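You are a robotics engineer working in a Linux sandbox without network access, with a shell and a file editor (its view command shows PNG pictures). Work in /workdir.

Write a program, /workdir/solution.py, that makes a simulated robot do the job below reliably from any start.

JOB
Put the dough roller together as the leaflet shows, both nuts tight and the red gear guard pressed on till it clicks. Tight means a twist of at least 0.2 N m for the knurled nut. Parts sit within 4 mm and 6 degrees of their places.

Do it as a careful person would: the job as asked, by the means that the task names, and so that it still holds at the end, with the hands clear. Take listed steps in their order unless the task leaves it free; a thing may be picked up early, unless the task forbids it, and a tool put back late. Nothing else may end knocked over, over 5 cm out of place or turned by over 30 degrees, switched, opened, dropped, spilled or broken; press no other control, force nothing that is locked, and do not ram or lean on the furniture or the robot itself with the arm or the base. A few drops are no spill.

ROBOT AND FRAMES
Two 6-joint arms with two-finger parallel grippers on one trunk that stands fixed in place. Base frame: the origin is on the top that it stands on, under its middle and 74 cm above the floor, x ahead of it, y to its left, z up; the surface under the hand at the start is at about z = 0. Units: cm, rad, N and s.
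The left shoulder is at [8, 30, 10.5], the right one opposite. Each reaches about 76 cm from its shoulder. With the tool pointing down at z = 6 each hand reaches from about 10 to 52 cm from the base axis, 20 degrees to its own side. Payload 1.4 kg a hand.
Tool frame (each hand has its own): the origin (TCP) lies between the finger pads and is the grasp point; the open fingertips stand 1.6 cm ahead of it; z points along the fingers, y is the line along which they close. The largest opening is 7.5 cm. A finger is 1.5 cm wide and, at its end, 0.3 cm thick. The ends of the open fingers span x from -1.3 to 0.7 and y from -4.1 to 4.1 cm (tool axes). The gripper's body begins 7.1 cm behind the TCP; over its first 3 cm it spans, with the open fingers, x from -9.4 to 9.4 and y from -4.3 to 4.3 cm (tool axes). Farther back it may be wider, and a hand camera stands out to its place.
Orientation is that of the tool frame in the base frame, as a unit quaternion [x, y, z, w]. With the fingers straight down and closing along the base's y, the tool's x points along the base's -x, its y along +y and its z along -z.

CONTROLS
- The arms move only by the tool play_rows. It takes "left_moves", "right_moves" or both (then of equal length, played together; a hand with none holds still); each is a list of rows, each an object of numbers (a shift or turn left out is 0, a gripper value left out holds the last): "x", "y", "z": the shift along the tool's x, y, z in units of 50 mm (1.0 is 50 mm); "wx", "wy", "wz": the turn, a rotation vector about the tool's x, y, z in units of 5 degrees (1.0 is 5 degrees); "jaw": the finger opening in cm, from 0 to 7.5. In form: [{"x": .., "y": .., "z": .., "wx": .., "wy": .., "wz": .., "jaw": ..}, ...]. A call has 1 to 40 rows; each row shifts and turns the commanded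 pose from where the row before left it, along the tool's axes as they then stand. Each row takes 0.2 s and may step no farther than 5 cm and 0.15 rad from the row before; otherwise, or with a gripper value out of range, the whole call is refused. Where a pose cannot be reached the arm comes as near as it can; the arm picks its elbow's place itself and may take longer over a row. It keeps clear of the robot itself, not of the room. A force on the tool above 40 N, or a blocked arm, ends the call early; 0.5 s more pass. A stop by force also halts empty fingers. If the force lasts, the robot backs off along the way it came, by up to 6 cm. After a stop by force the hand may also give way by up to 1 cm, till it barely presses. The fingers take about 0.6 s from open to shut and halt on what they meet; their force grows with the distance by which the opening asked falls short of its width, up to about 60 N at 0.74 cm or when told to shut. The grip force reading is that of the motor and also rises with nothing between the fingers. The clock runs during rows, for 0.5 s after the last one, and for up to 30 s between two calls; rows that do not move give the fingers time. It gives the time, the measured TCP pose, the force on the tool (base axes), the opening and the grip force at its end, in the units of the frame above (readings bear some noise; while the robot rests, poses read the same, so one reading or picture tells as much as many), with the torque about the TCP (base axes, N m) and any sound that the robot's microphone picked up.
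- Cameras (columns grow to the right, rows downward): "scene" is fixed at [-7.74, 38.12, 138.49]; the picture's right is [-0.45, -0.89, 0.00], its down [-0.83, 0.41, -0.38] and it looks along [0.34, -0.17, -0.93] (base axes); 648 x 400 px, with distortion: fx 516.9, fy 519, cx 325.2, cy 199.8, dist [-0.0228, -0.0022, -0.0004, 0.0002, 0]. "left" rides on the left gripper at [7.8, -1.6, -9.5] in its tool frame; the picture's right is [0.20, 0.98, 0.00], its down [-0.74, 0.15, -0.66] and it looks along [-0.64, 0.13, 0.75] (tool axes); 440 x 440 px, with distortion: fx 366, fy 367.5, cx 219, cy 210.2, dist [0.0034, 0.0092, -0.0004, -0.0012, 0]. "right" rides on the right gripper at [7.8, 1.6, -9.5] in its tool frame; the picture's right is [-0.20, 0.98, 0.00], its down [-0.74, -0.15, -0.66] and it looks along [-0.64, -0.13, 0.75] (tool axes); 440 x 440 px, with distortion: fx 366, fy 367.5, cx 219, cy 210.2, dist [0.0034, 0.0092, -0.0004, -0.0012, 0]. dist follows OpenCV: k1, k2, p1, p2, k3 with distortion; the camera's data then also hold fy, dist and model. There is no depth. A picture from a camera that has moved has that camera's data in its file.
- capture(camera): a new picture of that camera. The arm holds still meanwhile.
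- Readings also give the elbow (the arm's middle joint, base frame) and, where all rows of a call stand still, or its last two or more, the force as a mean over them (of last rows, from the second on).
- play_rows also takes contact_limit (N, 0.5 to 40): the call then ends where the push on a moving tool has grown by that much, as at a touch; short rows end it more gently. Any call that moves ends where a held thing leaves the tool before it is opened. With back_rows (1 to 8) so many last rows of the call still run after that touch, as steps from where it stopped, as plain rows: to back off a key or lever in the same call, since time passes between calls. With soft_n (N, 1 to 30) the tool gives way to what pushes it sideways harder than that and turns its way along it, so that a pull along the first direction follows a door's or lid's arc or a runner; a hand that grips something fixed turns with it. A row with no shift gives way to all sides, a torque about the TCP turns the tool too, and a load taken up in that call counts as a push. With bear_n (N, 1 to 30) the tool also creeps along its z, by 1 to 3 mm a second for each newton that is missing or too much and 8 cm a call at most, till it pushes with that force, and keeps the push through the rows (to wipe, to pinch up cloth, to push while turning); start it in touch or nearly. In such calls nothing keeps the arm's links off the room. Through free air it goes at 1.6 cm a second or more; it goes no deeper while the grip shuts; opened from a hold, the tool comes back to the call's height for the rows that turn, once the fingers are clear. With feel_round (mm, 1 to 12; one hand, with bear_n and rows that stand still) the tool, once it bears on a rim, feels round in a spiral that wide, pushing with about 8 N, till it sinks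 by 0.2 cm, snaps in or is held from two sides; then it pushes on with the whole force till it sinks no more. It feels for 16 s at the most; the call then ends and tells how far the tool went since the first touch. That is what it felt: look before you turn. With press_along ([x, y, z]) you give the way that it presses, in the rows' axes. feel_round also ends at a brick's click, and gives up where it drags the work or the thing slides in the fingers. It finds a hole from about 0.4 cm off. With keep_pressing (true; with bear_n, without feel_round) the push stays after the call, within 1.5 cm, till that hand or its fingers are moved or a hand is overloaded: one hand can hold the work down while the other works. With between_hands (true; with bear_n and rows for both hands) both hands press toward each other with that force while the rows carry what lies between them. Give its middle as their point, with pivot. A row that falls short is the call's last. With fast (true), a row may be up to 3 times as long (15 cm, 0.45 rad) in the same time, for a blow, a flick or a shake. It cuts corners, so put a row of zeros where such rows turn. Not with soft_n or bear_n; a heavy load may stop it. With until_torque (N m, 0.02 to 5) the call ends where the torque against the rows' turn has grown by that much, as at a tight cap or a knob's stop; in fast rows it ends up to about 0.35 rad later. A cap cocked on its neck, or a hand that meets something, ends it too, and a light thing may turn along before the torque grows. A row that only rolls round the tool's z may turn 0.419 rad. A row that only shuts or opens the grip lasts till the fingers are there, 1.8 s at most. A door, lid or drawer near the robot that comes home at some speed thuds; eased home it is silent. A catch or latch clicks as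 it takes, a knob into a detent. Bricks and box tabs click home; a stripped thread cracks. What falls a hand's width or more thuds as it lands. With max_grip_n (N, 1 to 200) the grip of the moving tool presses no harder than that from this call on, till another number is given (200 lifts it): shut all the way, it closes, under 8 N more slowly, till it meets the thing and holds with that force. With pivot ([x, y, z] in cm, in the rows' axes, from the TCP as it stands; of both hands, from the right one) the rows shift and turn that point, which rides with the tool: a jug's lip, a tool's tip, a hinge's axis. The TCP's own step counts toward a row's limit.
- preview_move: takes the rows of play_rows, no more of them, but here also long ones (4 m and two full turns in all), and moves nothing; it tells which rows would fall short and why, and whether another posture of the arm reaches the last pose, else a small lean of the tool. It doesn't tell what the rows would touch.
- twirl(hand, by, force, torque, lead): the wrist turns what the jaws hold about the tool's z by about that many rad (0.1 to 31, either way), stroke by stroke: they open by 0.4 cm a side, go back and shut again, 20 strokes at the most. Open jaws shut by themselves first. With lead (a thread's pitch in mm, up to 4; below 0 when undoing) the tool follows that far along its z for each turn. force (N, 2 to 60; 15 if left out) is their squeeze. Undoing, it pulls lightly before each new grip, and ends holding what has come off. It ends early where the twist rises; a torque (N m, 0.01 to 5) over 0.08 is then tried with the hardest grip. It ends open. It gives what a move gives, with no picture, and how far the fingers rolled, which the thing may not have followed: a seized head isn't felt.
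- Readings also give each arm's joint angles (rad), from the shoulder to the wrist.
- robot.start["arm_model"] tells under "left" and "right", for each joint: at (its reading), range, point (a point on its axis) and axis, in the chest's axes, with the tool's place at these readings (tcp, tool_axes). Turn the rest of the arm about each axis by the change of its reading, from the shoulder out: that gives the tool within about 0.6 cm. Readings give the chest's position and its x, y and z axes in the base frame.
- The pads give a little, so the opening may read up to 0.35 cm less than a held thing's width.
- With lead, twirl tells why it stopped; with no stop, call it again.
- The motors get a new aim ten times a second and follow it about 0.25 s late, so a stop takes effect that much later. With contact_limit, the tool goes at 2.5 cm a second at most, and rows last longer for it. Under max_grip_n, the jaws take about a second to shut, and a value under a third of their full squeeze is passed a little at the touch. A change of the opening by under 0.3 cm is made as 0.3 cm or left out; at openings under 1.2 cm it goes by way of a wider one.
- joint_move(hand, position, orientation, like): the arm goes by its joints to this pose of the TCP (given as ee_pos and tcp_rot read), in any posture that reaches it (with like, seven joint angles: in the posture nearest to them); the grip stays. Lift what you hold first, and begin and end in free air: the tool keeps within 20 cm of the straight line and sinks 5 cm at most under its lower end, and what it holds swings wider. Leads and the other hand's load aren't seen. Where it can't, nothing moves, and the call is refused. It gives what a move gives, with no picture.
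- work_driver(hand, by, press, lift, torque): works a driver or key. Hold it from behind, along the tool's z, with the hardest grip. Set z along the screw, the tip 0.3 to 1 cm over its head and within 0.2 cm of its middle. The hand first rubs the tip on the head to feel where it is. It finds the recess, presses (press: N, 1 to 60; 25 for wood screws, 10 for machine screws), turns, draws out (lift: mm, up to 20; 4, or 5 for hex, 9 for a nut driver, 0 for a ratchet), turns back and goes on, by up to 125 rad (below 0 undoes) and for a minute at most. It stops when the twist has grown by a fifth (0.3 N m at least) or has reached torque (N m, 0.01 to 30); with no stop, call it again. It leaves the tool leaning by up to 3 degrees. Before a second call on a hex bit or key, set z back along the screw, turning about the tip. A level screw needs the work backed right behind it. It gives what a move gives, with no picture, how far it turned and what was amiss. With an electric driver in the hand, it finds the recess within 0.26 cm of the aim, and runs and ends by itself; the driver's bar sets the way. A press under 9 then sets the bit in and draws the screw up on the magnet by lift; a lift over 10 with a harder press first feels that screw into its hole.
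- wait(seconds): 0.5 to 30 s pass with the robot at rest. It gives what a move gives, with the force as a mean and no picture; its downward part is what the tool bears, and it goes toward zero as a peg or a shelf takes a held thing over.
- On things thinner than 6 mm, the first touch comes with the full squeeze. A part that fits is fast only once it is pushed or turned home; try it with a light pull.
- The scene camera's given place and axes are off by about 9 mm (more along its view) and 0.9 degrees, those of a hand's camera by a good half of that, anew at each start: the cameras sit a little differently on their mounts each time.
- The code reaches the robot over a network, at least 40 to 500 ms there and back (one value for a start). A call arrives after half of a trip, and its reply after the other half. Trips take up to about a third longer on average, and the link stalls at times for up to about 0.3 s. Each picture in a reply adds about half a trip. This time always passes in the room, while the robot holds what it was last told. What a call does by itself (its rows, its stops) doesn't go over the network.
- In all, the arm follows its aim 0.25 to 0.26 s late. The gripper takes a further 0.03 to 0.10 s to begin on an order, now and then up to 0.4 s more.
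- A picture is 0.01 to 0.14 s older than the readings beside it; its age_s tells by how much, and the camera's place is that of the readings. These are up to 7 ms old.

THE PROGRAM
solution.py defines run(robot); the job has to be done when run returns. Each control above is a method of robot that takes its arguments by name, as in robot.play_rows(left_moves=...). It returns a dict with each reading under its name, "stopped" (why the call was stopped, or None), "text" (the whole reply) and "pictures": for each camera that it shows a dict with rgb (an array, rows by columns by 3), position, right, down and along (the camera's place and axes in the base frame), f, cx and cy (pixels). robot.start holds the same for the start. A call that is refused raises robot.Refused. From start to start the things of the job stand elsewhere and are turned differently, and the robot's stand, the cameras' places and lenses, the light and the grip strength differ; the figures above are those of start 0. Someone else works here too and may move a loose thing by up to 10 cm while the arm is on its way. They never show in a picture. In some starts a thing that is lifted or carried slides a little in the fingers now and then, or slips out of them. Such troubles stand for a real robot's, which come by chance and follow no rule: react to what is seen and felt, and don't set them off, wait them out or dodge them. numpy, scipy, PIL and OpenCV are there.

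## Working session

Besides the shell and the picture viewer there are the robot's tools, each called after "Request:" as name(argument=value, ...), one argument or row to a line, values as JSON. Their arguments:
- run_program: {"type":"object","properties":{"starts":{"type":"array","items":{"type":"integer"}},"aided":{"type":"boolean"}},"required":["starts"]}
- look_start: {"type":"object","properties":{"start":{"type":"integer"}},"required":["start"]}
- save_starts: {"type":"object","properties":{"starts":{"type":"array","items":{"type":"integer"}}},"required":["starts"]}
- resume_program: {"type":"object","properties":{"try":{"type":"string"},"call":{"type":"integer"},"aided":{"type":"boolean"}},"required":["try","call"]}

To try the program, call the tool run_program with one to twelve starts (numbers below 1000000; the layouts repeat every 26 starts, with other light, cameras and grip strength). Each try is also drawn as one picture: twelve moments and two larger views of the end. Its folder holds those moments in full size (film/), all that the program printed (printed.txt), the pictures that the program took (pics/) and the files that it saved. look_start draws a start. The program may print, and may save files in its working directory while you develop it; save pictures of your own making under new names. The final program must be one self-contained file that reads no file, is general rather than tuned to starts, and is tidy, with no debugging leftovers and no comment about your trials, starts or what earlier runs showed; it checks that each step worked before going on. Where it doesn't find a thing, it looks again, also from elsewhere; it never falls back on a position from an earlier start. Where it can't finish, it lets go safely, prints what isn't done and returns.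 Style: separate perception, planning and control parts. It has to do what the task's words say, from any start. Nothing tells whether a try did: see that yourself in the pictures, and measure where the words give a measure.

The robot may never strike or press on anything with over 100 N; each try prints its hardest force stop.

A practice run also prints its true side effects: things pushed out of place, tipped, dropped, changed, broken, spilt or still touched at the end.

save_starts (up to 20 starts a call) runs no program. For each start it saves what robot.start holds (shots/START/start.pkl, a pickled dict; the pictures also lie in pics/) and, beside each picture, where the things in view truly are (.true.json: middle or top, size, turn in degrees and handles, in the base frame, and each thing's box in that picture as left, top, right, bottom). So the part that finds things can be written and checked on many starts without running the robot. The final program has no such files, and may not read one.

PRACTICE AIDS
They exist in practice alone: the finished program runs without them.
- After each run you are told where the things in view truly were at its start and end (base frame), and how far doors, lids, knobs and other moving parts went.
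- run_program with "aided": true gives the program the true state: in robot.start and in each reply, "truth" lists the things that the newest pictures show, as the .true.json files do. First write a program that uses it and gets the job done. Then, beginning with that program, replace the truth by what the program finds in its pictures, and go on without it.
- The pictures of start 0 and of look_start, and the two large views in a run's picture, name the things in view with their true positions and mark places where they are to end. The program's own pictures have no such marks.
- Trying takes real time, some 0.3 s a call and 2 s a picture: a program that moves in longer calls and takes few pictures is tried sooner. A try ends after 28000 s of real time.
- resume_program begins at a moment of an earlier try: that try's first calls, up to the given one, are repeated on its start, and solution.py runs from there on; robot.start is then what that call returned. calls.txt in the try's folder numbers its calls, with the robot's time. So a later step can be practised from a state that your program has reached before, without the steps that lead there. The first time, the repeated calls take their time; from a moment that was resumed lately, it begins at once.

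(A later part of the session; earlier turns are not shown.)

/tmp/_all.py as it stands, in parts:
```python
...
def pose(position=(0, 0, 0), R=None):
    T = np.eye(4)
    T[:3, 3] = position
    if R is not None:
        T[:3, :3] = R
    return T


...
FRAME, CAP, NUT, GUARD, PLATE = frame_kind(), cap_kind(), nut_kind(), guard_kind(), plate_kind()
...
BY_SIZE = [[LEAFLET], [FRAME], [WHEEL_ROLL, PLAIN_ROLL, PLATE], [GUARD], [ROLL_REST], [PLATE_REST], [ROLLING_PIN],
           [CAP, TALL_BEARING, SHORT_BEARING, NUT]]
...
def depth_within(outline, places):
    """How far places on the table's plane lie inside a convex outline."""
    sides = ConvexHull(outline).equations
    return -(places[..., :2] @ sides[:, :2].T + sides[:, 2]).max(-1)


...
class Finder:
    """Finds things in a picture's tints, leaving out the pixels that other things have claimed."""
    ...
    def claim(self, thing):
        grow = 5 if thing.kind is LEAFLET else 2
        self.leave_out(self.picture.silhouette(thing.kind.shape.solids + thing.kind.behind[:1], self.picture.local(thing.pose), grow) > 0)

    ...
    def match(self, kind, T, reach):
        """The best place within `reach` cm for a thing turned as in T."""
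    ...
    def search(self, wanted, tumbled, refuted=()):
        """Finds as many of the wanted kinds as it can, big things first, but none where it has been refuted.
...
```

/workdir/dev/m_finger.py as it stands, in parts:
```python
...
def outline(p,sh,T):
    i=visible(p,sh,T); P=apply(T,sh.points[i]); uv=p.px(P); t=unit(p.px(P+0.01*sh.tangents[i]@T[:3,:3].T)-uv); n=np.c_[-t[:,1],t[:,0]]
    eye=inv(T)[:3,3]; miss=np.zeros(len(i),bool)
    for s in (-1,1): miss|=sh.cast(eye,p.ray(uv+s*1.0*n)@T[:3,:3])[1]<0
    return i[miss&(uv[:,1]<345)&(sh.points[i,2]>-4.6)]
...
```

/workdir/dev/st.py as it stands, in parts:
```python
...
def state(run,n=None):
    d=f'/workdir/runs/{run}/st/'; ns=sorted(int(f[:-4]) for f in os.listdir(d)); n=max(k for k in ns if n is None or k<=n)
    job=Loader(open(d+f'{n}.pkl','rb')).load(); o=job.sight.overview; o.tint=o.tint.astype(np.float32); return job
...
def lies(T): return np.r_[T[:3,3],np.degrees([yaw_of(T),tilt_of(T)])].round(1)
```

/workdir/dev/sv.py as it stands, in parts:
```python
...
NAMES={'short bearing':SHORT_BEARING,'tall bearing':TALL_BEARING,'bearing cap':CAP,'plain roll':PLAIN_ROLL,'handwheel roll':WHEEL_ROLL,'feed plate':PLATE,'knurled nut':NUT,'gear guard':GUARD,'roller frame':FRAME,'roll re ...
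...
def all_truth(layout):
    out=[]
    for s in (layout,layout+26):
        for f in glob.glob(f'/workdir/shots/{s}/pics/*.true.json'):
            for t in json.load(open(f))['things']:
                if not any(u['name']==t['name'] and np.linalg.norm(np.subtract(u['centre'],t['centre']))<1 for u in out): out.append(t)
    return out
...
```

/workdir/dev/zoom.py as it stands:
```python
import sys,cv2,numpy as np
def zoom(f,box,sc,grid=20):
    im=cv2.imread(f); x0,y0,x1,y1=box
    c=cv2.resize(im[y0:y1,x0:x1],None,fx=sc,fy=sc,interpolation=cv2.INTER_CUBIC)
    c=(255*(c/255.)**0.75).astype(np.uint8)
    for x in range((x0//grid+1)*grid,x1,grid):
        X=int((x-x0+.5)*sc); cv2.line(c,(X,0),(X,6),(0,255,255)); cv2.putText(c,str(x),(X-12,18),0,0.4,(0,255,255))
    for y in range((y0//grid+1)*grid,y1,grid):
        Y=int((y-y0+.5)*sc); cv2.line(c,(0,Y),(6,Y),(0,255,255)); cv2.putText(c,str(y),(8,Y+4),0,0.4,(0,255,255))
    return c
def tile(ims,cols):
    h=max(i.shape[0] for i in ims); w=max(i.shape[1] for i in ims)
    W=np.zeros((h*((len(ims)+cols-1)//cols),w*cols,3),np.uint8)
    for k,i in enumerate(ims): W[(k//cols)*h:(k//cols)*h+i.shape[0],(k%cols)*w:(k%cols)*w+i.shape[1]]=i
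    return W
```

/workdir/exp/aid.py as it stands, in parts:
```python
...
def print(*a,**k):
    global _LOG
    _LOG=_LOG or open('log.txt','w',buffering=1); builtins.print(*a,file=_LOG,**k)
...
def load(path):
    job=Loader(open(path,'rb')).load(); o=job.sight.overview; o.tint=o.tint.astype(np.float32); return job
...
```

```bash
cd /workdir && cat src/j_arms.py exp/aid.py; cat dev/lg.sh dev/sec.sh dev/st.py
```

```text
# ======================================================================================
# Control: moving the arms
# ======================================================================================

OUT_OF_REACH = 'out of reach'


def row_for(step):
    return dict(zip(('x', 'y', 'z', 'wx', 'wy', 'wz'), map(float, np.r_[step[:3] / 5, step[3:] / (5 * DEG)])))


def rows_between(A, B):
    shift, turn = distance(A, B)
    poses = [blend(A, B, t) for t in np.linspace(0, 1, int(max(shift / 4.8, turn / 0.145)) + 2)]
    return [row_for(step_to(a, b)) for a, b in zip(poses, poses[1:])]


def paced(count):
    """Shares of a way of `count` full steps, with shorter steps at both ends."""
    rows = int(np.ceil(count)) + 3
    steps = np.minimum(np.minimum(np.arange(1, rows + 1), np.arange(rows, 0, -1)), 3.0)
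    return np.cumsum(steps) / steps.sum()


class Arms:
    """Moves the arms. Every move starts from the measured pose, so an error left by one is made good by the next."""

    def __init__(self, robot, world):
        self.robot, self.world, self.read, self.asked, self.forces, self.sounds = robot, world, {}, {}, {}, ''
        self.take(robot.start)

    def take(self, reply):
        self.sounds += str(reply.get('heard') or '')
        for side in SIDES:
            self.world.openings[side], self.forces[side] = reply[side + '_opening'], np.array(reply[side + '_contact_force'])
            self.world.postures[side] = np.delete(reply[side + '_joint angles'], 2)
            self.note(side, pose(reply[side + '_ee_pos'], Rotation.from_quat(reply[side + '_tcp_rot']).as_matrix()))

    def note(self, side, read):
        """Takes in the tool's pose as it reads, which tells the joint angles more finely than their own readings do."""
        self.read[side], posture = read, posture_for(side, read)
        if np.abs(posture - self.world.postures[side]).max() < 0.05:
            self.world.postures[side] = posture
        self.world.refresh()

    def send(self, side, rows, **options):
        try:
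            reply = self.robot.play_rows(**{side + '_moves': rows}, **options)
        except self.robot.Refused as refusal:
            raise Setback('a move was refused: %s' % refusal)
        self.take(reply)
        hold = self.world.holds[side]
        if hold and self.world.openings[side] < min(0.4 * hold.width, 0.5):
            self.world.drop(side)
            raise Lost('the %s slipped out of the fingers' % hold.thing.kind.name)
        return reply

    def play(self, side, poses, jaw=None, pressing=False, **options):
        """Takes the tool through poses, given as they are to read. Returns why it stopped early, if it did.
        After `pressing`, the next move starts from the last pose asked."""
        start = self.asked.pop(side, self.read[side])
        rows = [row for a, b in zip([start] + poses, poses) for row in rows_between(a, b)]
        if jaw is not None:
            rows[0]['jaw'] = float(jaw)
        for k in range(0, len(rows), 40):
            reply = self.send(side, rows[k:k + 40], **options)
            if reply['stopped']:
                return reply['stopped']
            if any(OUT_OF_REACH in key for key in reply):
                return OUT_OF_REACH
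        if pressing:
            self.asked[side] = poses[-1]
        return None

    def come_to_rest(self, side):
        """A nearly straight arm goes on drifting for a second after a move."""
        if self.world.postures[side][2] < 36 * DEG:
            self.take(self.robot.wait(seconds=1.2))

    def set_jaw(self, side, opening, **options):
        self.send(side, [{'jaw': float(opening)}, {}], **options)

    def shut_on(self, side, width, squeeze=200):
        """Shuts the fingers. Returns whether they have met something of this width."""
        self.set_jaw(side, 0, max_grip_n=squeeze)
        return max(width - 0.55, 0.4 * width) < self.world.openings[side] < width + 0.3

    def follow(self, side, postures, jaw=None):
        """Goes along straight lines in joint space."""
        poses = []
        for a, b in zip([self.world.postures[side], *postures], postures):
            tools = tool_at(side, np.linspace(a, b, 9))
            shift, turn = 8 * np.max([distance(*pair) for pair in zip(tools, tools[1:])], 0)
            poses += list(tool_at(side, a + paced(max(shift / 3.5, turn / 0.13))[:, None] * (b - a)))
        return self.play(side, poses, jaw)

    def is_at(self, side, posture):
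        shift, turn = distance(self.read[side], tool_at(side, posture))
        return shift < 1.5 and turn < 4 * DEG

    def travel(self, side, goal, jaw=None):
        """Goes to a posture by a free path. The jaws move on the way if there is room at its start, or else at its end."""
        if goal is None:
            raise Setback('the %s arm does not reach' % side)
        world = self.world
        early = jaw if jaw and Surroundings(world, side).gaps(world.postures[side][None], FULL_OPENING)[0] > 1.5 else None
        for _ in range(5):
            stopped = self.follow(side, find_path(world, side, goal, early or world.openings[side]), early)
            if stopped and stopped != OUT_OF_REACH:
                raise Setback('the %s arm was stopped: %s' % (side, stopped))
            if self.is_at(side, goal):
                if jaw and abs(world.openings[side] - jaw) > 0.3:
                    self.set_jaw(side, jaw)
                return
        raise Setback('the %s arm fell short' % side)

    def travel_to(self, side, T, jaw=None):
        self.travel(side, eased(self.world, side, T), jaw)

    def park(self, side, outward=65 * DEG):
        goal = parking(self.world, side, outward)
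        if not self.is_at(side, goal):
            self.travel(side, goal)

    def reading_for(self, side, T):
        """How the tool's pose reads when it truly is T or, if that lies just beyond reach, T with a slight lean."""
        posture = self.world.calibration.posture(side, T)
        if self.world.leeway(side, posture) < -0.02:
            posture = eased(self.world, side, T, leans=LEANS[LEANS < 2 * SLIGHT_LEAN])
        if posture is None:
            raise Setback('the %s arm does not reach' % side)
        return tool_at(side, posture)

    def glide(self, side, T, pace=1.5, **options):
        """Goes to a true pose in a straight line, by `pace` cm a row at most."""
        start, goal = self.read[side], self.reading_for(side, T)
        shift, turn = distance(start, goal)
        count = int(max(shift / pace, turn / 0.07)) + 1
        return self.play(side, [blend(start, goal, (k + 1) / count) for k in range(count)], **options)

    def settle(self, side, T, limit=None):
        """Goes to a pose, by feel if a limit is given, and again while friction leaves the tool off it. Returns the miss."""
        for _ in range(3):
            free = self.feel_to(side, T, limit) if limit else not self.glide(side, T)
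            miss = distance(self.world.tool(side), T)[0]
            if miss < 0.35 or not free:
                break
        return miss

    def reaches(self, side, T):
        return self.world.leeway(side, self.world.calibration.posture(side, T)) > 0.04

    def within_reach(self, side, T, about=None):
        """The tool pose T, leant where the arm would not reach it otherwise; if nothing helps, the pose that the tool has."""
        goal = eased(self.world, side, T, about)
        return self.world.tool(side) if goal is None else self.world.calibration.true_tool(side, goal)

    def rise(self, side, height):
        """Draws the tool back upward."""
        T = self.world.tool(side)
        self.through(side, [self.within_reach(side, backed_off(T, h)) for h in np.linspace(0, height, int(height / 1.2) + 2)[1:]])

    def through(self, side, poses, **options):
        return self.play(side, [self.reading_for(side, T) for T in poses], **options)

    def feel_to(self, side, T, limit, pace=0.5):
        """Glides until something stops the tool. The joints' friction can feign a touch, so it tries again while it gets on."""
        for attempt in range(5):
            before = self.world.tool(side)
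            if not self.glide(side, T, pace, contact_limit=limit):
                return True
            if attempt and distance(before, self.world.tool(side))[0] < 0.2:
                break
        return False

    def tap(self, side, T, way, depth, stir=0.0):
        """Shakes the joints' friction off just short of the pose T, then goes `depth` beyond it along a way. With `stir`
        it goes on in a spiral that wide, so that a part that has landed beside its hole finds it."""
        fading, share = np.linspace(0.9, 0, 10), np.linspace(0, 1, 21 if stir else 1)[1:]
        shifts = [(0, 0, -0.3)] * 2 + [(0.55 * f * np.cos(14 * f), 0.55 * f * np.sin(14 * f), -0.3) for f in fading]
        shifts += [(0, 0, z) for z in np.linspace(-0.3, depth, 8)[1:]]
        shifts += [(stir * min(1, 2 * s, 6 - 6 * s) * np.cos(18 * s), stir * min(1, 2 * s, 6 - 6 * s) * np.sin(18 * s), depth) for s in share]
        across, start = unit(np.cross(way, Y + Z)), self.reading_for(side, T)
        poses = np.array([shifted(start, shift) for shift in shifts @ np.array([across, np.cross(across, way), way])])
        within = self.world.leeway(side, posture_for(side, poses)) > -0.025
        return self.play(side, list(poses[within]) or [start], pressing=True)

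    def press_to_click(self, side, most):
        """Presses down harder and harder, up to a force, and keeps the tool from drifting aside. Returns whether it clicked."""
        start, self.sounds = self.read[side], ''
        for _ in range(10):
            drift = ((self.read[side] - start)[:3, 3] * [1, 1, 0]).clip(-0.3, 0.3)
            stopped = self.play(side, [shifted(self.asked.get(side, self.read[side]), -0.6 * UP - 0.6 * drift)], pressing=True)
            if 'snap' in self.sounds or 'click' in self.sounds:
                return True
            if stopped or self.forces[side][2] > most:
                break
        return False

    def unload(self, side):
        """Stops pressing, and stays where the tool is."""
        if side in self.asked:
            self.play(side, [self.read[side]])


# ---------------- dev only ----------------
import pickle, time, traceback, os, builtins, glob
_LOG=None
def print(*a,**k):
    global _LOG
    _LOG=_LOG or open('log.txt','w',buffering=1); builtins.print(*a,file=_LOG,**k)
np.set_printoptions(precision=2, suppress=True, linewidth=220)
cv2.setNumThreads(1)
class Spy:
    def __init__(s,robot): s.r=robot; s.start=robot.start; s.Refused=robot.Refused; s.n=0; s.loud=False; s.pics=0; s.t=0; s.last=robot.start
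    def __getattr__(s,name):
        def f(**k):
            s.n+=1; r=getattr(s.r,name)(**k); s.t=r.get('time',s.t); s.pics+=len(r.get('pictures') or ())
            if name!='capture': s.last=r
            extra={a:v for a,v in r.items() if not a.startswith(('left_','right_','chest','truth','pict','text','time','stopped','taken','stops')) and 'allow' not in a}
            if name!='capture' and (r['stopped'] or extra or s.loud or name!='play_rows' or 'until_torque' in k or 'max_grip_n' in k):
                h='left' if 'left_moves' in k or k.get('hand')=='left' else 'right'
                print(f'  #{s.n} {h[0]}',{a:v for a,v in k.items() if 'moves' not in a},'STOP:'+str(r['stopped']).replace('the force on the tool changed by as much as was asked','touch').replace('stopped in ','').split('; the commanded')[0][:120] if r['stopped'] else '',r[h+'_ee_pos'],'F',r[h+'_contact_force'],'M',r[h+'_wrist_torque'],'o',r[h+'_opening'],str(extra)[:200] if extra else '')
            return r
        return f
SPY=None
def brief(T): return np.r_[T[:3,3],np.degrees(rotvec(T[:3,:3]))]
def lies(T): return np.r_[T[:3,3],np.degrees([yaw_of(T),tilt_of(T)])].round(1)
def spy_on(cls,name,show,before=None):
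    old=getattr(cls,name)
    def new(self,*a,**k):
        if before: before(self,*a)
        out=old(self,*a,**k)
        if show: show(self,out,*a)
        return out
    setattr(cls,name,new)
CPU=collections.Counter()
def timed(owner,name):
    old=getattr(owner,name) if owner else globals()[name]
    def new(*a,**k):
        t=time.process_time()
        try: return old(*a,**k)
        finally: CPU[name]+=time.process_time()-t
    setattr(owner,name,new) if owner else globals().__setitem__(name,new)
for o,n in ((None,'find_path'),(None,'best_hop'),(None,'viewpoint'),(None,'about_to_be_shut_in'),(None,'longest_stroke'),(None,'parking'),(Overview,'add'),(Overview,'take_stock'),(Sight,'look'),(Sight,'frame_in'),(Sight,'held_in'),(Sight,'recognise'),(Sight,'thing_in'),(Calibration,'solve'),(GripPlanner,'__init__')): timed(o,n)
LASTFIT=[None]; FITS=[]
def _fit(f,out,*a): LASTFIT[0]=out; FITS.append((f,out))
spy_on(EdgeFitter,'refine',_fit)
def sup(): return '%.2f/%d'%max((f.support,f.count) for _,f in FITS) if FITS else '-'
def clear(*a): FITS.clear()
OVER={}
def overlay(pic,items):
    key=id(pic)
    if OVER.get('key')!=key or OVER['n']!=SPY.n: OVER.update(key=key,n=SPY.n,im=cv2.resize((255*(pic.rgb[...,::-1]/255.)**0.8).astype(np.uint8),None,fx=2,fy=2,interpolation=cv2.INTER_CUBIC))
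    im=OVER['im']
    for f,T in items:
        i=f.in_view(T)
        if not len(i): continue
        uv,n=f.layout(T,i); d,w=f.offsets(uv,n,1.0)
        for (u,v),ww in zip((uv+.5)*2-.5,w): cv2.circle(im,(int(u*16),int(v*16)),12,(0,255,0) if ww>.4 else (0,0,255),-1,cv2.LINE_AA,4)
    os.makedirs('ov',exist_ok=True); cv2.imwrite(f'ov/{SPY.n}.jpg',im,[1,80])
def ov(s,p,t): overlay(p,[(s.fitter(p,t),p.local(t.pose))])
def show_held(s,out,p):
    h=s.world.holds[p.side]; print(f'  #{SPY.n} held {out} {sup()}',brief(h.pose)); ov(s,p,h.thing)
def show_thing(s,out,p,t,*a): print(f'  #{SPY.n} thing {t.kind.name} {out} {sup()}',lies(t.pose)); ov(s,p,t)
def show_rec(s,out,p,f,t): out,plain=out; print(f'  #{SPY.n} recognise {t.kind.name} {out is not None} {sup()}','' if plain else 'UNFACED',lies(t.pose if out is None else out),'' if out is None or t.kind.lie_alike(out,t.pose) else 'UNLIKE'); overlay(p,[(s.fitter(p,t),p.local(t.pose if out is None else out))])
def show_frame(s,out,p):
    SUP[0]=sup(); ov(s,p,Thing(FRAME,out) if 0 else s.world.frame)
    if not s.world.holds[p.side]: print(f'  #{SPY.n} frame {p.side[0]} {sup()}',lies(out))
SUP=['']
spy_on(Sight,'held_in',show_held,clear); spy_on(Sight,'thing_in',show_thing,clear); spy_on(Sight,'recognise',show_rec,clear); spy_on(Sight,'frame_in',show_frame,clear)
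spy_on(Sight,'off_seat',lambda s,out,*a: print('     off_seat',None if out is None else lies(out) if a[1].kind is NUT else brief(out)))
spy_on(Handler,'misplacement',lambda s,out,side,place: print(f'     off z{place[2,3]:.1f}',out[0],f'{out[1]/DEG:.1f}deg frame {SUP[0]} F',s.arms.forces[side]))
spy_on(Handler,'rejudge_distance',lambda h,out,side,l: out and print('     bias',h.world.holds[side].bias))
spy_on(World,'add',lambda w,out,k,T: print(f'  #{SPY.n} + {k.name}',lies(T)))
spy_on(World,'lose',lambda w,out,t: print(f'  #{SPY.n} - {t.kind.name}',lies(t.pose)))
spy_on(World,'drop',None,lambda w,side: print(f'  #{SPY.n} DROP {w.holds[side].thing.kind.name}',lies(w.holds[side].thing.pose),'in frame',lies(inv(w.frame.pose)@w.holds[side].thing.pose)))
spy_on(Arms,'tap',None,lambda a,side,T,way,depth,stir=0: print(f'  #{SPY.n+1} tap',stir or ''))
spy_on(Arms,'press_to_click',lambda a,out,side,d: print(f'  #{SPY.n} press {out}',a.read[side][:3,3]-P0[0],a.forces[side]),lambda a,side,d: P0.__setitem__(0,a.read[side][:3,3]))
P0=[0]
spy_on(Job,'carry',None,lambda j,h: print(f'== #{SPY.n} t{SPY.t:.0f} carry {h.thing.kind.name} {h.side} cost {h.cost:.1f} {"final" if h.final else "stop"} from',lies(h.start),'to',lies(h.goal),'grip',brief(h.grip.pose).round(1),h.grip.width))
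spy_on(Handler,'tighten',None,lambda h,side,step,stroke: print(f'== #{SPY.n} t{SPY.t:.0f} tighten {side} {len(stroke)}'))
spy_on(Scout,'hunt',None,lambda s,k: print(f'== #{SPY.n} hunt {k.name}'))
spy_on(Job,'free_hands',None,lambda j,a: print(f'  #{SPY.n} free_hands',a))
KINDS=[k for g in BY_SIZE for k in g]; FLAT=[s for g in STAGES for s in g]; STATIC=KINDS+FLAT+[g for k in KINDS for g in k.grips+k.turning]; SID={id(o):i for i,o in enumerate(STATIC)}
CLASSES={n:c for n,c in list(globals().items()) if isinstance(c,type) and n in 'Job World Arms Sight Scout Handler Overview Picture Calibration Thing Hold Hop Fit Grip View'.split()}
class Saver(pickle.Pickler):
    def persistent_id(s,o): return 'spy' if isinstance(o,Spy) else SID[id(o)] if id(o) in SID else 'c'+o.__name__ if isinstance(o,type) and CLASSES.get(o.__name__) is o else None
    def reducer_override(s,o): return (blank,(type(o),),{k:v for k,v in vars(o).items() if k not in('smooth','slope_x','slope_y','grain','edge_maps')}) if type(o).__name__ in CLASSES and not isinstance(o,type) else NotImplemented
import copyreg
def blank(c): return c.__new__(c)
blank=copyreg.__newobj__
class Loader(pickle.Unpickler):
    def persistent_load(s,i): return SPY if i=='spy' else STATIC[i] if isinstance(i,int) else CLASSES[i[1:]]
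def save(job,*a):
    os.makedirs('st',exist_ok=True); o=job.sight.overview; t=o.tint; o.tint=t.astype(np.float16)
    with open(f'st/{SPY.n}.pkl','wb') as f: Saver(f).dump(job)
    o.tint=t; print(f'SAVED {SPY.n} t{SPY.t:.0f} cpu {time.process_time():.0f}')
def load(path):
    job=Loader(open(path,'rb')).load(); o=job.sight.overview; o.tint=o.tint.astype(np.float32); return job
spy_on(Job,'advance',None,save)
spy_on(Arms,'settle',lambda a,out,side,T,*l: out>0.35 and print(f'  #{SPY.n} settle miss',a.world.tool(side)[:3,3]-T[:3,3],l,a.forces[side]))
spy_on(Arms,'feel_to',lambda a,out,side,T,*l: out and distance(a.world.tool(side),T)[0]>0.45 and print(f'  #{SPY.n} felt miss',a.world.tool(side)[:3,3]-T[:3,3],a.forces[side]))
class Enough(BaseException): pass
def _cap(job):
    if SPY.t>2800 or job.world.setbacks>=CAP_SETBACKS: raise Enough()
CAP_SETBACKS=12
spy_on(Job,'advance',None,_cap)
def traced(name):
    old=getattr(Job,name)
    def new(s,*a):
        try: return old(s,*a)
        except Setback: raise
        except Exception: print(traceback.format_exc()); builtins.print('BUG'); raise
    setattr(Job,name,new)
traced('advance'); traced('free_hands')
def run(robot):
    global SPY
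    SPY=Spy(robot)
    try:
        if robot.start['time']>0.5:
            path=open('/workdir/resume.txt').read().strip(); SPY.n=int(path.split('/')[-1][:-4]); job=load(path); job.scout.survey=lambda: None
            job.arms.take(robot.start) if 'left_ee_pos' in robot.start else 0
        else: job=Job(SPY)
        job.run(); save(job)
    except Enough: print('Not done: gave up (dev)'); builtins.print('GAVE UP')
    except Exception: print(traceback.format_exc()); builtins.print('CRASH')
    print('END calls',SPY.n,'pics',SPY.pics,'t',SPY.t,'cpu',round(time.process_time()),{k:round(v) for k,v in CPU.items()})
#!/bin/sh
# lg.sh run_dir [width]: setbacks with the carry before them
grep -a "^==\|Setback\|DROP\|END\|Not done\|assembled\|Traceback\|Error\|  #[0-9]* - " /workdir/runs/$1/log.txt | sed 's/ grip .*//; s/ {.*//; s/  */ /g' | awk '/^==/{h=$0;next}{if(h){print h;h=""};print}' | cut -c1-${2:-130}
#!/bin/sh
# sec.sh run call [lines]: the log of the carry that begins at that call
awk -v p="^== #$2 " '$0~p{f=1;print;next} f&&/^==/{exit} f' /workdir/runs/$1/log.txt | grep -av "max_grip_n': 200\|SAVED\|free_hands" | sed "s/  */ /g; s/\[ /[/g; s/ \]/]/g; s/ frame 0\.\([0-9]*\)/ fr\1/; s/{'contact_limit': \([0-9]*\)}/lim\1/; s/STOP:row \([0-9]*\) ([a-z ]*):/r\1/" | awk '/ held True/{k=$0; sub(/.*\[/,"",k); if(k==last)next; last=k} {print}' | cut -c1-170 | head -${3:-70}
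"""dev: load saved job states and pictures of a run (current src)"""
from lib import *
import re,copyreg
KINDS=[k for g in BY_SIZE for k in g]; FLAT=[s for g in STAGES for s in g]; STATIC=KINDS+FLAT+[g for k in KINDS for g in k.grips+k.turning]
class Loader(pickle.Unpickler):
    def persistent_load(s,i): return None if i=='spy' else STATIC[min(i,len(STATIC)-1)] if isinstance(i,int) else globals()[i[1:]]
    def find_class(s,m,n): return globals()[n] if n in globals() and m not in sys.modules else super().find_class(m,n)
def state(run,n=None):
    d=f'/workdir/runs/{run}/st/'; ns=sorted(int(f[:-4]) for f in os.listdir(d)); n=max(k for k in ns if n is None or k<=n)
    job=Loader(open(d+f'{n}.pkl','rb')).load(); o=job.sight.overview; o.tint=o.tint.astype(np.float32); return job
def picfile(run,n):
    caps=[int(l.split()[0]) for l in open(f'/workdir/runs/{run}/calls.txt') if 'capture' in l]
    fs=[f for f in sorted(glob.glob(f'/workdir/runs/{run}/pics/*.png'),key=lambda f:int(os.path.basename(f).split('_')[0])) if not os.path.basename(f).startswith('000')]
    return fs[caps.index(n)]
def handpic(run,n,job,opening):
    f=picfile(run,n); p=loadpic(f); p.side=side=f[:-4].split('_')[-1]; S=job.sight
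    p.read=p.pose@inv(S.given[side]); p.q=posture_for(side,p.read); p.pose=job.world.calibration.true_tool(side,p.q)@S.mounts[side]
    p.veil=p.silhouette(fingers(round(opening,1)).solids,inv(S.mounts[side]),3); p.veil[385:]=1
    return p
def nums(s): return np.array([float(x) for x in re.findall(r'-?\d+\.?\d*',s)])
def helds(run,name):
    """(call, hold pose, width) of the held pictures of a kind"""
    kind=None
    for l in open(f'/workdir/runs/{run}/log.txt'):
        if l.startswith('=='): kind=name in l and 'carry' in l; w=float(l.split()[-1]) if kind else 0
        elif kind and ' held True' in l:
            v=nums(l[l.index('['):]); yield int(l.split()[0][1:]),pose(v[:3],rot_of(np.radians(v[3:]))),w
def lies(T): return np.r_[T[:3,3],np.degrees([yaw_of(T),tilt_of(T)])].round(1)
```

```bash
cd /workdir && ls runs/035_start47 runs/035_start47/pics | head -30; dev/lg.sh 035_start47 | head -50; ls shots/21 shots/21/pics
```

```text
runs/035_start47:
calls.txt
film
film.png
log.txt
ov
pics
printed.txt
solution.py
st

runs/035_start47/pics:
000_left.json
000_left.png
000_right.json
000_right.png
000_scene.json
000_scene.png
007_scene.json
007_scene.png
008_scene.json
008_scene.png
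011_left.json
011_left.png
013_left.json
013_left.png
015_left.json
015_left.png
018_left.json
018_left.png
== #141 t312 carry tall bearing right cost 8.9 stop from [ 14.5 -35.4 -0. -173.8 0.4] to [ 26. -32. -0. -147.2 0. ]
Setback: the fingers do not get round the tall bearing
== #159 t354 carry tall bearing right cost 8.3 stop from [ 14.3 -36. 0.1 6.5 1. ] to [ 14. -12. -0. 95. 0.]
Setback: the fingers do not get round the tall bearing
== #241 t521 carry cap left cost 3.5 final from [ 23.6 -16.1 0.4 -174.6 0.6] to [ 22.7 9.6 11.2 147.3 0. ]
 #268 - cap [ 7.9 -65.6 -0. 90. 0. ]
Setback: the cap is not where it was
 #275 - cap [ 19.1 -65.4 -0. 90. 0. ]
Setback: the cap is not where it was
 #283 - cap [ -6.1 -23.4 -0. 0. 0. ]
Setback: the cap is not where it was
 #291 - cap [ -6.4 -13.4 0.9 0. 90. ]
Setback: the cap is not where it was
 #298 - cap [ -6.1 -20.3 -0. 0. 0. ]
Setback: the cap is not where it was
 #306 - cap [ -6.4 -26.4 0.9 0. 90. ]
Setback: the cap is not where it was
 #314 - cap [ 29.9 64.8 -0. 160. 0. ]
Setback: the cap is not where it was
Setback: the left arm fell short
 #333 - cap [ -6.4 -36.7 0.9 0. 90. ]
Setback: the cap is not where it was
 #346 - cap [57. 56.9 0.9 20. 90. ]
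Setback: the cap is not where it was
Not done: gave up (dev)
END calls 348 pics 130 t 820.9 cpu 185
shots/21:
pics
start.pkl

shots/21/pics:
000_left.json
000_left.png
000_left.true.json
000_right.json
000_right.png
000_right.true.json
000_scene.json
000_scene.png
000_scene.true.json
```

```bash
cd /workdir && python - <<'E'
import cv2,json
a=cv2.imread('runs/035_start47/pics/008_scene.png'); b=cv2.imread('runs/035_start47/pics/000_scene.png')
import numpy as np
cv2.imwrite('/tmp/a.png',np.vstack([cv2.resize(x,None,fx=1.7,fy=1.7,interpolation=cv2.INTER_CUBIC) for x in (a,)]))
for n in ('scene','left','right'):
    t=json.load(open(f'shots/21/pics/000_{n}.true.json'))
    t=t if isinstance(t,list) else t.get('things',t)
    print(n,[(x.get('name'),x.get('middle') or x.get('top')) for x in t])
E
grep -a "  #[0-9]* + " runs/035_start47/log.txt | head -50
```

```text
scene [('roller frame', None), ('short bearing', None), ('tall bearing', None), ('bearing cap', None), ('short bearing', None), ('tall bearing', None), ('plain roll', None), ('handwheel roll', None), ('feed plate', None), ('feed plate', None), ('knurled nut', None), ('knurled nut', None), ('gear guard', None), ('roll rest', None), ('plate rest', None), ('rolling pin', None)]
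left [('roller frame', None), ('short bearing', None), ('tall bearing', None), ('bearing cap', None), ('short bearing', None), ('tall bearing', None), ('plain roll', None), ('handwheel roll', None), ('feed plate', None), ('feed plate', None), ('knurled nut', None), ('knurled nut', None), ('gear guard', None), ('roll rest', None), ('plate rest', None), ('rolling pin', None)]
right [('roller frame', None), ('short bearing', None), ('tall bearing', None), ('bearing cap', None), ('short bearing', None), ('tall bearing', None), ('plain roll', None), ('handwheel roll', None), ('feed plate', None), ('feed plate', None), ('knurled nut', None), ('knurled nut', None), ('gear guard', None), ('roll rest', None), ('plate rest', None), ('rolling pin', None)]
  #0 + leaflet [ 64.9  -0.5  -0.  -89.1   0. ]
  #0 + frame [ 28.4   5.8   0.  -32.8   0. ]
  #0 + plate [ 31.4 -23.2  -0.  104.1   0. ]
  #0 + plate [ 53.1 -29.4  -0.  113.3   0. ]
  #0 + guard [35.7 47.5 -0.  30.9  0. ]
  #0 + plate rest [ 53.8 -20.4  -0.   69.7   0. ]
  #0 + cap [ 23.3 -16.   -0.    5.    0. ]
  #0 + short bearing [ 23.  -23.5  -0.  120.    0. ]
  #0 + tall bearing [45.4 44.6 -0.  90.   0. ]
  #0 + short bearing [48.9  0.4 -0.  -5.   0. ]
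  #0 + tall bearing [ 34.2 -46.5  -0.  150.    0. ]
  #0 + nut [54.5 11.7  0.   0.   0. ]
  #0 + cap [38.1 24.8 -0.  -5.   0. ]
  #0 + nut [ 22.8  23.8  -0.  -10.    0. ]
  #5 + leaflet [ 64.9  -0.5  -0.  -89.1   0. ]
  #5 + frame [ 28.4   5.8   0.  -32.8   0. ]
  #5 + plate [ 31.4 -23.2  -0.  104.1   0. ]
  #5 + plate [ 53.1 -29.4  -0.  113.3   0. ]
  #5 + handwheel roll [ 45.6  31.9   4.6 -87.8   0. ]
  #5 + plain roll [ 36.5  31.8   4.6 -87.7   0. ]
  #5 + guard [35.7 47.5 -0.  30.9  0. ]
  #5 + roll rest [41.2 32.1  0.  91.8  0. ]
  #5 + plate rest [ 53.8 -20.4  -0.   69.7   0. ]
  #5 + rolling pin [ 67.1 -52.8   0.    0.    0. ]
  #5 + tall bearing [ 34.2 -46.5  -0.  150.    0. ]
  #5 + cap [ 23.3 -16.   -0.    5.    0. ]
  #5 + short bearing [ 22.9 -23.7  -0.  120.    0. ]
  #5 + short bearing [ 48.9   0.4  -0.  -10.    0. ]
  #5 + tall bearing [ 13.3 -34.3  -0.    0.    0. ]
  #5 + nut [54.5 11.7  0.   0.   0. ]
  #5 + nut [22.6 23.9 -0.  10.   0. ]
  #5 + cap [  7.9 -65.6  -0.   90.    0. ]
  #271 + cap [ 19.1 -65.4  -0.   90.    0. ]
  #278 + cap [ -6.1 -23.4  -0.    0.    0. ]
  #287 + cap [ -6.4 -13.4   0.9   0.   90. ]
  #294 + cap [ -6.1 -20.3  -0.    0.    0. ]
  #301 + cap [ -6.4 -26.4   0.9   0.   90. ]
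  #310 + cap [ 29.9  64.8  -0.  160.    0. ]
  #318 + cap [ -6.4 -36.7   0.9   0.   90. ]
  #341 + cap [57.  56.9  0.9 20.  90. ]
```

View /tmp/a.png

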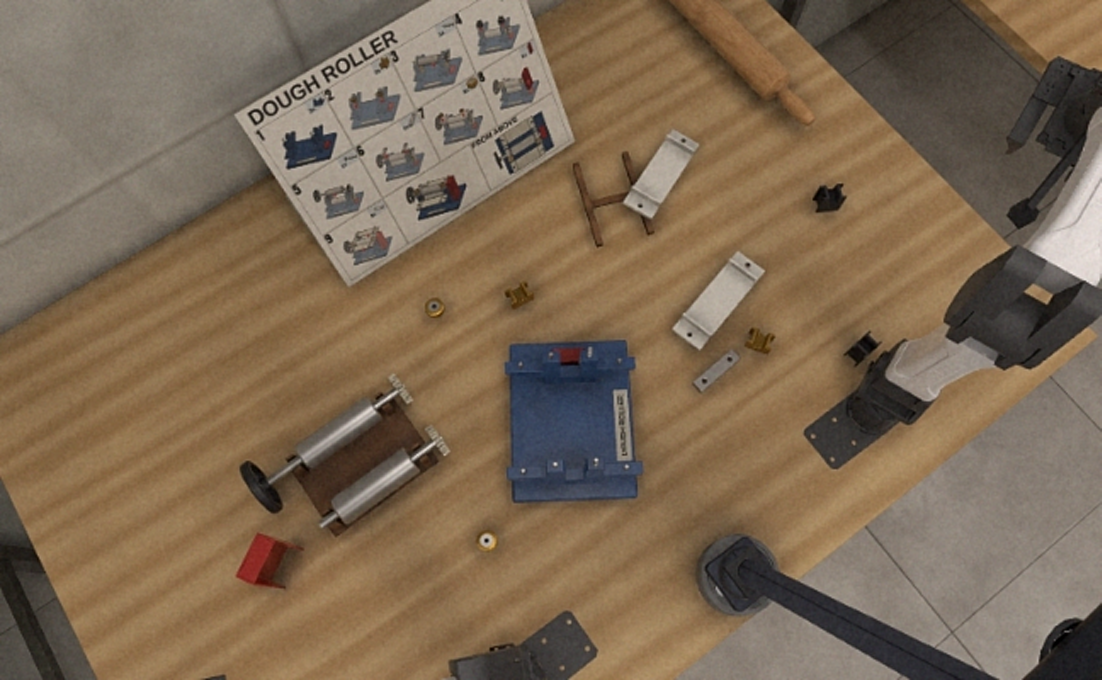

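View /workdir/runs/035_start47/film.png

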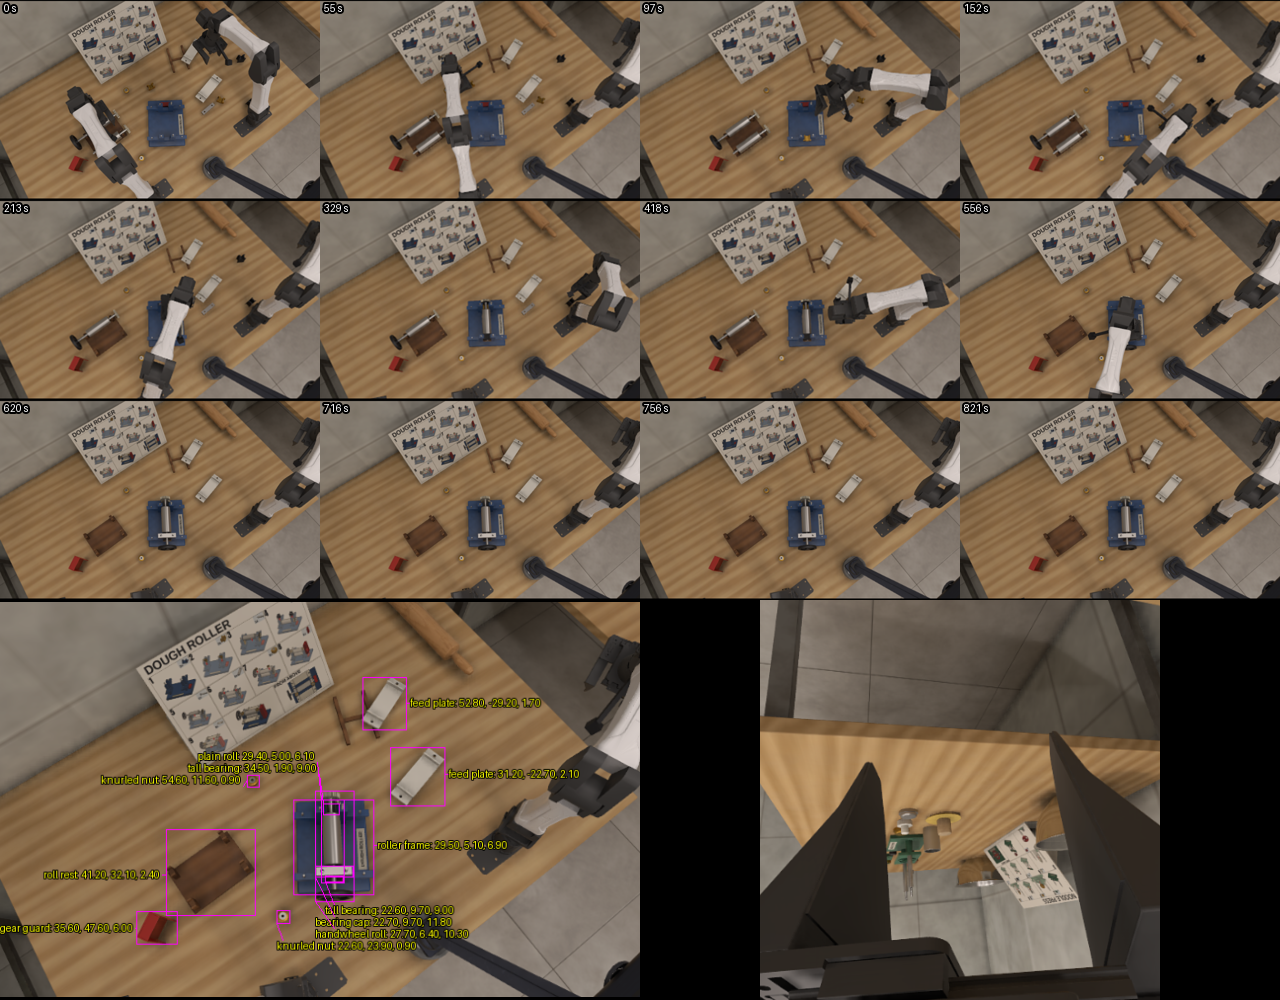

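```bash
cd /workdir && cat dev/sv.py | head -40; cat dev/lib.py | head -30; ls runs/035_start47/film
```

```text
from lib import *
NAMES={'short bearing':SHORT_BEARING,'tall bearing':TALL_BEARING,'bearing cap':CAP,'plain roll':PLAIN_ROLL,'handwheel roll':WHEEL_ROLL,'feed plate':PLATE,'knurled nut':NUT,'gear guard':GUARD,'roller frame':FRAME,'roll rest':ROLL_REST,'plate rest':PLATE_REST,'rolling pin':ROLLING_PIN}
def thing_of(t):
    k=NAMES[t['name']]; T=flat_pose(*t['centre'][:2],t['yaw']*DEG,t['centre'][2])
    off={FRAME:(-1.25,0,-6.9),PLAIN_ROLL:(-.85,0,0),WHEEL_ROLL:(1.4,0,0)}.get(k,(0,0,-t['size'][2]/2))
    th=Thing(k,T@pose(off)); th.tilt=t['tilt']; return th
def shot(s):
    st=pickle.load(open(f'/workdir/shots/{s}/start.pkl','rb')); p=Picture(st['pictures']['scene']); p.read=st
    p.truth=json.load(open(f'/workdir/shots/{s}/pics/000_scene.true.json'))['things']; p.run=f's{s}'; p.layout=s%26; return p
def all_truth(layout):
    out=[]
    for s in (layout,layout+26):
        for f in glob.glob(f'/workdir/shots/{s}/pics/*.true.json'):
            for t in json.load(open(f))['things']:
                if not any(u['name']==t['name'] and np.linalg.norm(np.subtract(u['centre'],t['centre']))<1 for u in out): out.append(t)
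    return out
def robot_solids(r): return [x for h in SIDES for x in arm_solids(h,posture_for(h,meas(r,h)),r[h+'_opening'])]
class Compound:
    """edge points of several shapes, in base axes"""
    def __init__(s,things):
        s.things=things; s.points=np.vstack([apply(t.pose,t.kind.shape.points) for t in things]); s.tangents=np.vstack([t.kind.shape.tangents@t.pose[:3,:3].T for t in things])
    def seen_from(s,eye):
        out=[];o=0
        for t in s.things: out.append(o+t.kind.shape.seen_from(apply(inv(t.pose),eye))); o+=len(t.kind.shape.points)
        return np.concatenate(out)[::2]
def register_truth(p,things):
    p.veil=p.silhouette(robot_solids(p.read)+MAST,inv(p.pose),4)
    f=EdgeFitter(p,Compound([t for t in things if t.kind not in(ROLLING_PIN,) and (not t.tilt or t.kind.round_about==0)]))
    T=inv(p.pose); trust=carried(firmness(.6,.6,1.,.012,.012,.012),T)/4
    fit=f.refine(f.slide(T,20),T,trust,(3,2,1.4,1,0.8)); p.given=p.pose; p.pose=inv(fit.pose); return fit
def scenes():
    P=[]
    for d in pickle.load(open('/workdir/dev/scenes.pkl','rb')):
        p=Picture(d['shot']); p.shot=d['shot']; p.given=p.pose; p.true=d['true']; p.read=d['read']; p.run=d['run']; p.layout=d['layout']
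        p.things=[thing_of(t) for t in all_truth(p.layout) if t['name'] in NAMES]; P.append(p)
    return P
"""dev: loads the src modules as one namespace, plus log helpers"""
import glob,pickle,sys,json,time,os
os.environ.setdefault('OMP_NUM_THREADS','1'); os.environ.setdefault('OPENBLAS_NUM_THREADS','1')
import types,linecache
_src=''.join(open(f).read() for f in sorted(glob.glob('/workdir/src/*.py')))
open('/tmp/_all.py','w').write(_src)
exec(compile(_src,'/tmp/_all.py','exec'),globals())
sys.path.insert(0,'/workdir/dev')
from zoom import tile
np.set_printoptions(precision=3,suppress=True,linewidth=200)
def meas(r,h): return pose(r[h+'_ee_pos'],Rotation.from_quat(r[h+'_tcp_rot']).as_matrix())
def qread(r,h): return np.array(r[h+'_joint angles'])[[0,1,3,4,5,6]]
def loadlog(d):
    L=pickle.load(open(glob.glob(f'/workdir/runs/{d}*/log.pkl')[0],'rb')); out=[]; last=L[0][2]; prev=last
    for k,(n,a,r) in enumerate(L):
        if 'left_ee_pos' in r: prev=last; last=r
        for h,s in (r.get('pictures') or {}).items():
            p=Picture(s); p.hand=h; p.read=last; p.prev=prev; p.truth=r.get('truth'); p.k=k; p.run=d; out.append(p)
    return out
def draw(pic,items,sc=2,boxx=None,every=1,base=None):
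    im=cv2.resize((255*((pic.rgb if base is None else base)[...,::-1]/255.)**0.8).astype(np.uint8),None,fx=sc,fy=sc,interpolation=cv2.INTER_CUBIC)
    for it in items:
        sh,T=it[:2]; f=EdgeFitter(pic,sh,it[2] if len(it)>2 else ()); i=f.in_view(T)[::every]
        if not len(i): continue
        uv,n=f.layout(T,i); d,w=f.offsets(uv,n,1.0)
        for (u,v),ww in zip((uv+.5)*sc-.5,w): cv2.circle(im,(int(u*16),int(v*16)),12,(0,255,0) if ww>.4 else (0,0,255),-1,cv2.LINE_AA,4)
    if boxx is not None: x0,y0,x1,y1=[int(max(0,b)*sc) for b in boxx]; im=im[y0:y1,x0:x1]
    return im
def closeup(p,sh,T,size=300,items=None,pad=8):
    uv=p.pixels(apply(T,sh.corners)); c=(uv.min(0)+uv.max(0))/2; r=min(p.size.min()/2,np.ptp(uv,axis=0).max()/2+pad); c=np.clip(c,r,p.size-r)
00_0s.png
01_55s.png
02_97s.png
03_152s.png
04_213s.png
05_329s.png
06_418s.png
07_556s.png
08_620s.png
09_716s.png
10_756s.png
11_821s.png
```

```bash
cd /workdir/dev && cat > _t.py <<'E'
from sv import *
for L in range(26):
    T=all_truth(L); c=collections.Counter(t['name'] for t in T)
    miss=[(n,k.count-c[n]) for n,k in NAMES.items() if c[n]!=k.count]
    rest=[t for t in T if t['name']=='plate rest']
    pl=[(np.round(t['centre'],1).tolist(),t['tilt'],round(float(np.linalg.norm(np.subtract(t['centre'],rest[0]['centre'])[:2])),1) if rest else None) for t in T if t['name']=='feed plate']
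    odd=[(t['name'],t['centre'],t['tilt']) for t in T if t['name'] in('short bearing','tall bearing','bearing cap','knurled nut','gear guard') and (t['tilt'] or abs(t['centre'][2]-t['size'][2]/2)>.15)]
    print(L,miss,pl,odd)
E
python _t.py
```

```text
0 [('rolling pin', 1)] [([60.1, -13.0, 0.9], 0, 12.0), ([56.2, 12.6, 0.9], 0, 24.2)] []
1 [('plate rest', 1)] [([49.5, -0.3, 2.1], 0, None), ([62.5, 3.9, 1.8], 8, None)] []
2 [] [([51.3, -19.7, 1.5], 4, 11.8), ([49.9, 11.8, 0.9], 0, 22.4)] []
3 [('roll rest', 1)] [([50.2, 9.4, 2.0], 13, 5.9), ([48.0, 29.5, 0.9], 0, 22.6)] []
4 [('knurled nut', 1)] [([58.2, 35.5, 0.9], 0, 26.8), ([51.7, -1.4, 1.6], 17, 11.8)] []
5 [('rolling pin', 1)] [([24.7, -28.4, 0.9], 0, 20.3), ([50.2, -18.1, 1.6], 17, 11.7)] []
6 [('roll rest', 1)] [([29.5, -19.9, 1.7], 21, 18.0), ([43.0, 5.8, 0.9], 0, 11.3)] []
7 [('rolling pin', 1)] [([49.9, -51.1, 0.9], 0, 12.3), ([26.7, -56.8, 0.9], 0, 24.5)] []
8 [('rolling pin', 1)] [([53.9, 5.9, 1.5], 14, 27.7), ([44.2, -17.1, 2.1], 0, 3.9)] []
9 [('rolling pin', 1)] [([41.2, -43.3, 1.8], 21, 8.9), ([54.2, -29.9, 0.9], 0, 14.0)] []
10 [('rolling pin', 1)] [([39.9, -27.9, 0.9], 0, 13.1), ([57.5, -6.9, 0.9], 0, 17.6)] []
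11 [('roll rest', 1)] [([34.7, 12.5, 2.0], 11, 8.7), ([58.1, 19.7, 0.9], 0, 19.3)] []
12 [('rolling pin', 1)] [([48.7, -24.4, 1.7], 6, 10.3), ([57.5, 19.4, 0.9], 0, 35.6)] []
13 [('roll rest', 1)] [([43.4, 1.9, 0.9], 0, 11.8), ([55.9, 24.9, 0.9], 0, 16.1)] []
14 [('tall bearing', 1), ('rolling pin', 1)] [([43.2, -44.0, 1.6], 5, 11.3), ([53.4, -27.9, 2.1], 8, 8.7)] []
15 [('plate rest', 1)] [([37.5, -16.9, 0.9], 0, None), ([54.1, -6.1, 2.1], 10, None)] []
16 [('rolling pin', 1)] [([28.3, -17.5, 0.9], 0, 20.7), ([46.6, -10.6, 2.1], 0, 2.3)] []
17 [('roll rest', 1)] [([32.8, 10.1, 0.9], 0, 11.8), ([50.6, 26.5, 0.9], 0, 17.6)] []
18 [('rolling pin', 1)] [([37.1, -46.0, 2.0], 10, 6.8), ([55.2, -47.0, 1.7], 6, 13.0)] []
19 [('plate rest', 1), ('rolling pin', 1)] [([6.0, 13.4, 1.8], 24, None), ([19.6, -3.4, 1.9], 7, None)] []
20 [('knurled nut', 1), ('rolling pin', 1)] [([51.2, -30.5, 1.5], 15, 14.1), ([53.4, -45.5, 1.6], 5, 12.9)] []
21 [('bearing cap', 1)] [([31.2, -22.7, 2.1], 0, 22.9), ([52.8, -29.2, 1.7], 6, 8.8)] []
22 [('rolling pin', 1)] [([58.5, 13.3, 0.9], 0, 27.1), ([57.3, -8.5, 0.9], 0, 12.8)] []
23 [('tall bearing', 1), ('rolling pin', 1)] [([30.1, -19.9, 0.9], 0, 24.8), ([41.6, -52.7, 0.9], 0, 13.0)] []
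24 [('gear guard', 1)] [([54.4, 5.3, 0.9], 0, 30.3), ([47.6, -32.1, 1.7], 5, 10.0)] []
25 [('plate rest', 1)] [([41.4, 19.2, 0.9], 0, None), ([57.6, -4.1, 0.9], 0, None)] []
```

```bash
cd /workdir/dev && cat ed.py; cat > _t.py <<'E'
from st import *
# quality of true and false finds of the small parts
job=state('035_start47',300); w=job.world; o=job.sight.overview
for margin in (0,1.5,2.5):
    finder=Finder(o.picture,o.tint,o.known,w.outline)
    for t in w.things:
        if t.kind is not CAP or t in w.seated.values(): finder.claim(t)
    for k in range(8):
        f=finder.search([CAP],{CAP:0})
        if not f: break
        f=f[0]; print(lies(f.pose),'q %.2f score %.1f seen %.2f depth %.1f'%(f.quality,f.score,f.seen,depth_within(w.outline,f.pose[:3,3])))
    break
print(w.outline.round(0).tolist())
for run in ('035_start83','035_start52','035_start68','035_start43','035_start47','035_start48','035_start75','035_start76','035_start51'):
    job=state(run,10); w=job.world; o=job.sight.overview
    finder=Finder(o.picture,o.tint,o.known,w.outline)
    print(run,[(t.kind.name[:4],round(float(finder.match(t.kind,t.pose,0.3).quality),1),round(float(depth_within(w.outline,t.pose[:3,3])))) for t in w.things if t.kind in BY_SIZE[-1]])
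E
python _t.py
```

```text
def sub(p,a,b):
    p='/workdir/'+(p if '/' in p else 'src/'+p); s=open(p).read(); assert s.count(a)==1,(p,a,s.count(a)); open(p,'w').write(s.replace(a,b))
def cut(p,a,b,new):
    """replaces from the start of a up to (not including) b; b None = to the end"""
    p='/workdir/'+(p if '/' in p else 'src/'+p); s=open(p).read(); assert s.count(a)==1,(p,a,s.count(a)); i=s.index(a); j=len(s) if b is None else s.index(b,i); open(p,'w').write(s[:i]+new+s[j:])
[ 18.  -65.4  -0.   90.    0. ] q 0.72 score 9.0 seen 0.20 depth -0.4
[[89.0, 54.0], [89.0, 66.0], [89.0, 66.0], [69.0, 75.0], [57.0, 75.0], [38.0, 75.0], [37.0, 75.0], [-5.0, 14.0], [-5.0, 7.0], [-5.0, -51.0], [-5.0, -61.0], [-5.0, -63.0], [-5.0, -64.0], [-5.0, -64.0], [-5.0, -65.0], [-4.0, -65.0], [2.0, -65.0], [29.0, -65.0], [65.0, -65.0], [69.0, -64.0], [89.0, -37.0]]
035_start83 [('tall', 2.8, 26), ('cap', 2.9, 22), ('tall', 2.8, 37), ('cap', 2.6, 23), ('shor', 3.5, 34), ('shor', 3.5, 41), ('nut', 2.6, 11), ('nut', 2.1, 29)]
035_start52 [('cap', 3.5, 37), ('cap', 3.5, 34), ('tall', 3.2, 36), ('tall', 3.1, 18), ('shor', 3.4, 27), ('shor', 3.4, 45), ('nut', 2.9, 25), ('nut', 2.6, 23)]
035_start68 [('cap', 3.5, 32), ('cap', 3.1, 22), ('shor', 3.5, 35), ('tall', 2.8, 29), ('tall', 2.9, 17), ('shor', 3.6, 25), ('nut', 2.5, 25), ('nut', 2.3, 26)]
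035_start43 [('cap', 3.8, 24), ('cap', 3.0, 24), ('tall', 3.0, 36), ('shor', 3.4, 36), ('shor', 3.6, 46), ('tall', 3.0, 26), ('nut', 2.8, 45), ('nut', 2.7, 41)]
035_start47 [('tall', 3.1, 18), ('cap', 3.6, 29), ('shor', 3.5, 28), ('shor', 3.6, 40), ('tall', 2.9, 19), ('nut', 2.9, 34), ('nut', 2.8, 17), ('cap', 0.8, -1)]
035_start48 [('cap', 3.7, 38), ('cap', 3.4, 27), ('tall', 2.6, 25), ('shor', 3.4, 16), ('shor', 3.4, 47), ('tall', 2.8, 26), ('nut', 2.7, 23), ('nut', 2.4, 20)]
035_start75 [('cap', 3.7, 23), ('cap', 2.8, 28), ('shor', 3.4, 43), ('shor', 3.1, 30), ('tall', 2.6, 36), ('tall', 2.8, 26), ('nut', 2.1, 27), ('nut', 1.8, 35)]
035_start76 [('cap', 3.7, 34), ('tall', 3.0, 23), ('cap', 2.7, 16), ('tall', 2.9, 38), ('shor', 3.5, 40), ('shor', 3.5, 20), ('nut', 2.8, 31), ('nut', 2.7, 31)]
035_start51 [('cap', 3.2, 35), ('cap', 3.2, 44), ('shor', 3.5, 38), ('tall', 2.7, 33), ('tall', 2.9, 27), ('shor', 3.4, 38), ('nut', 2.3, 20), ('nut', 2.6, 40)]
```

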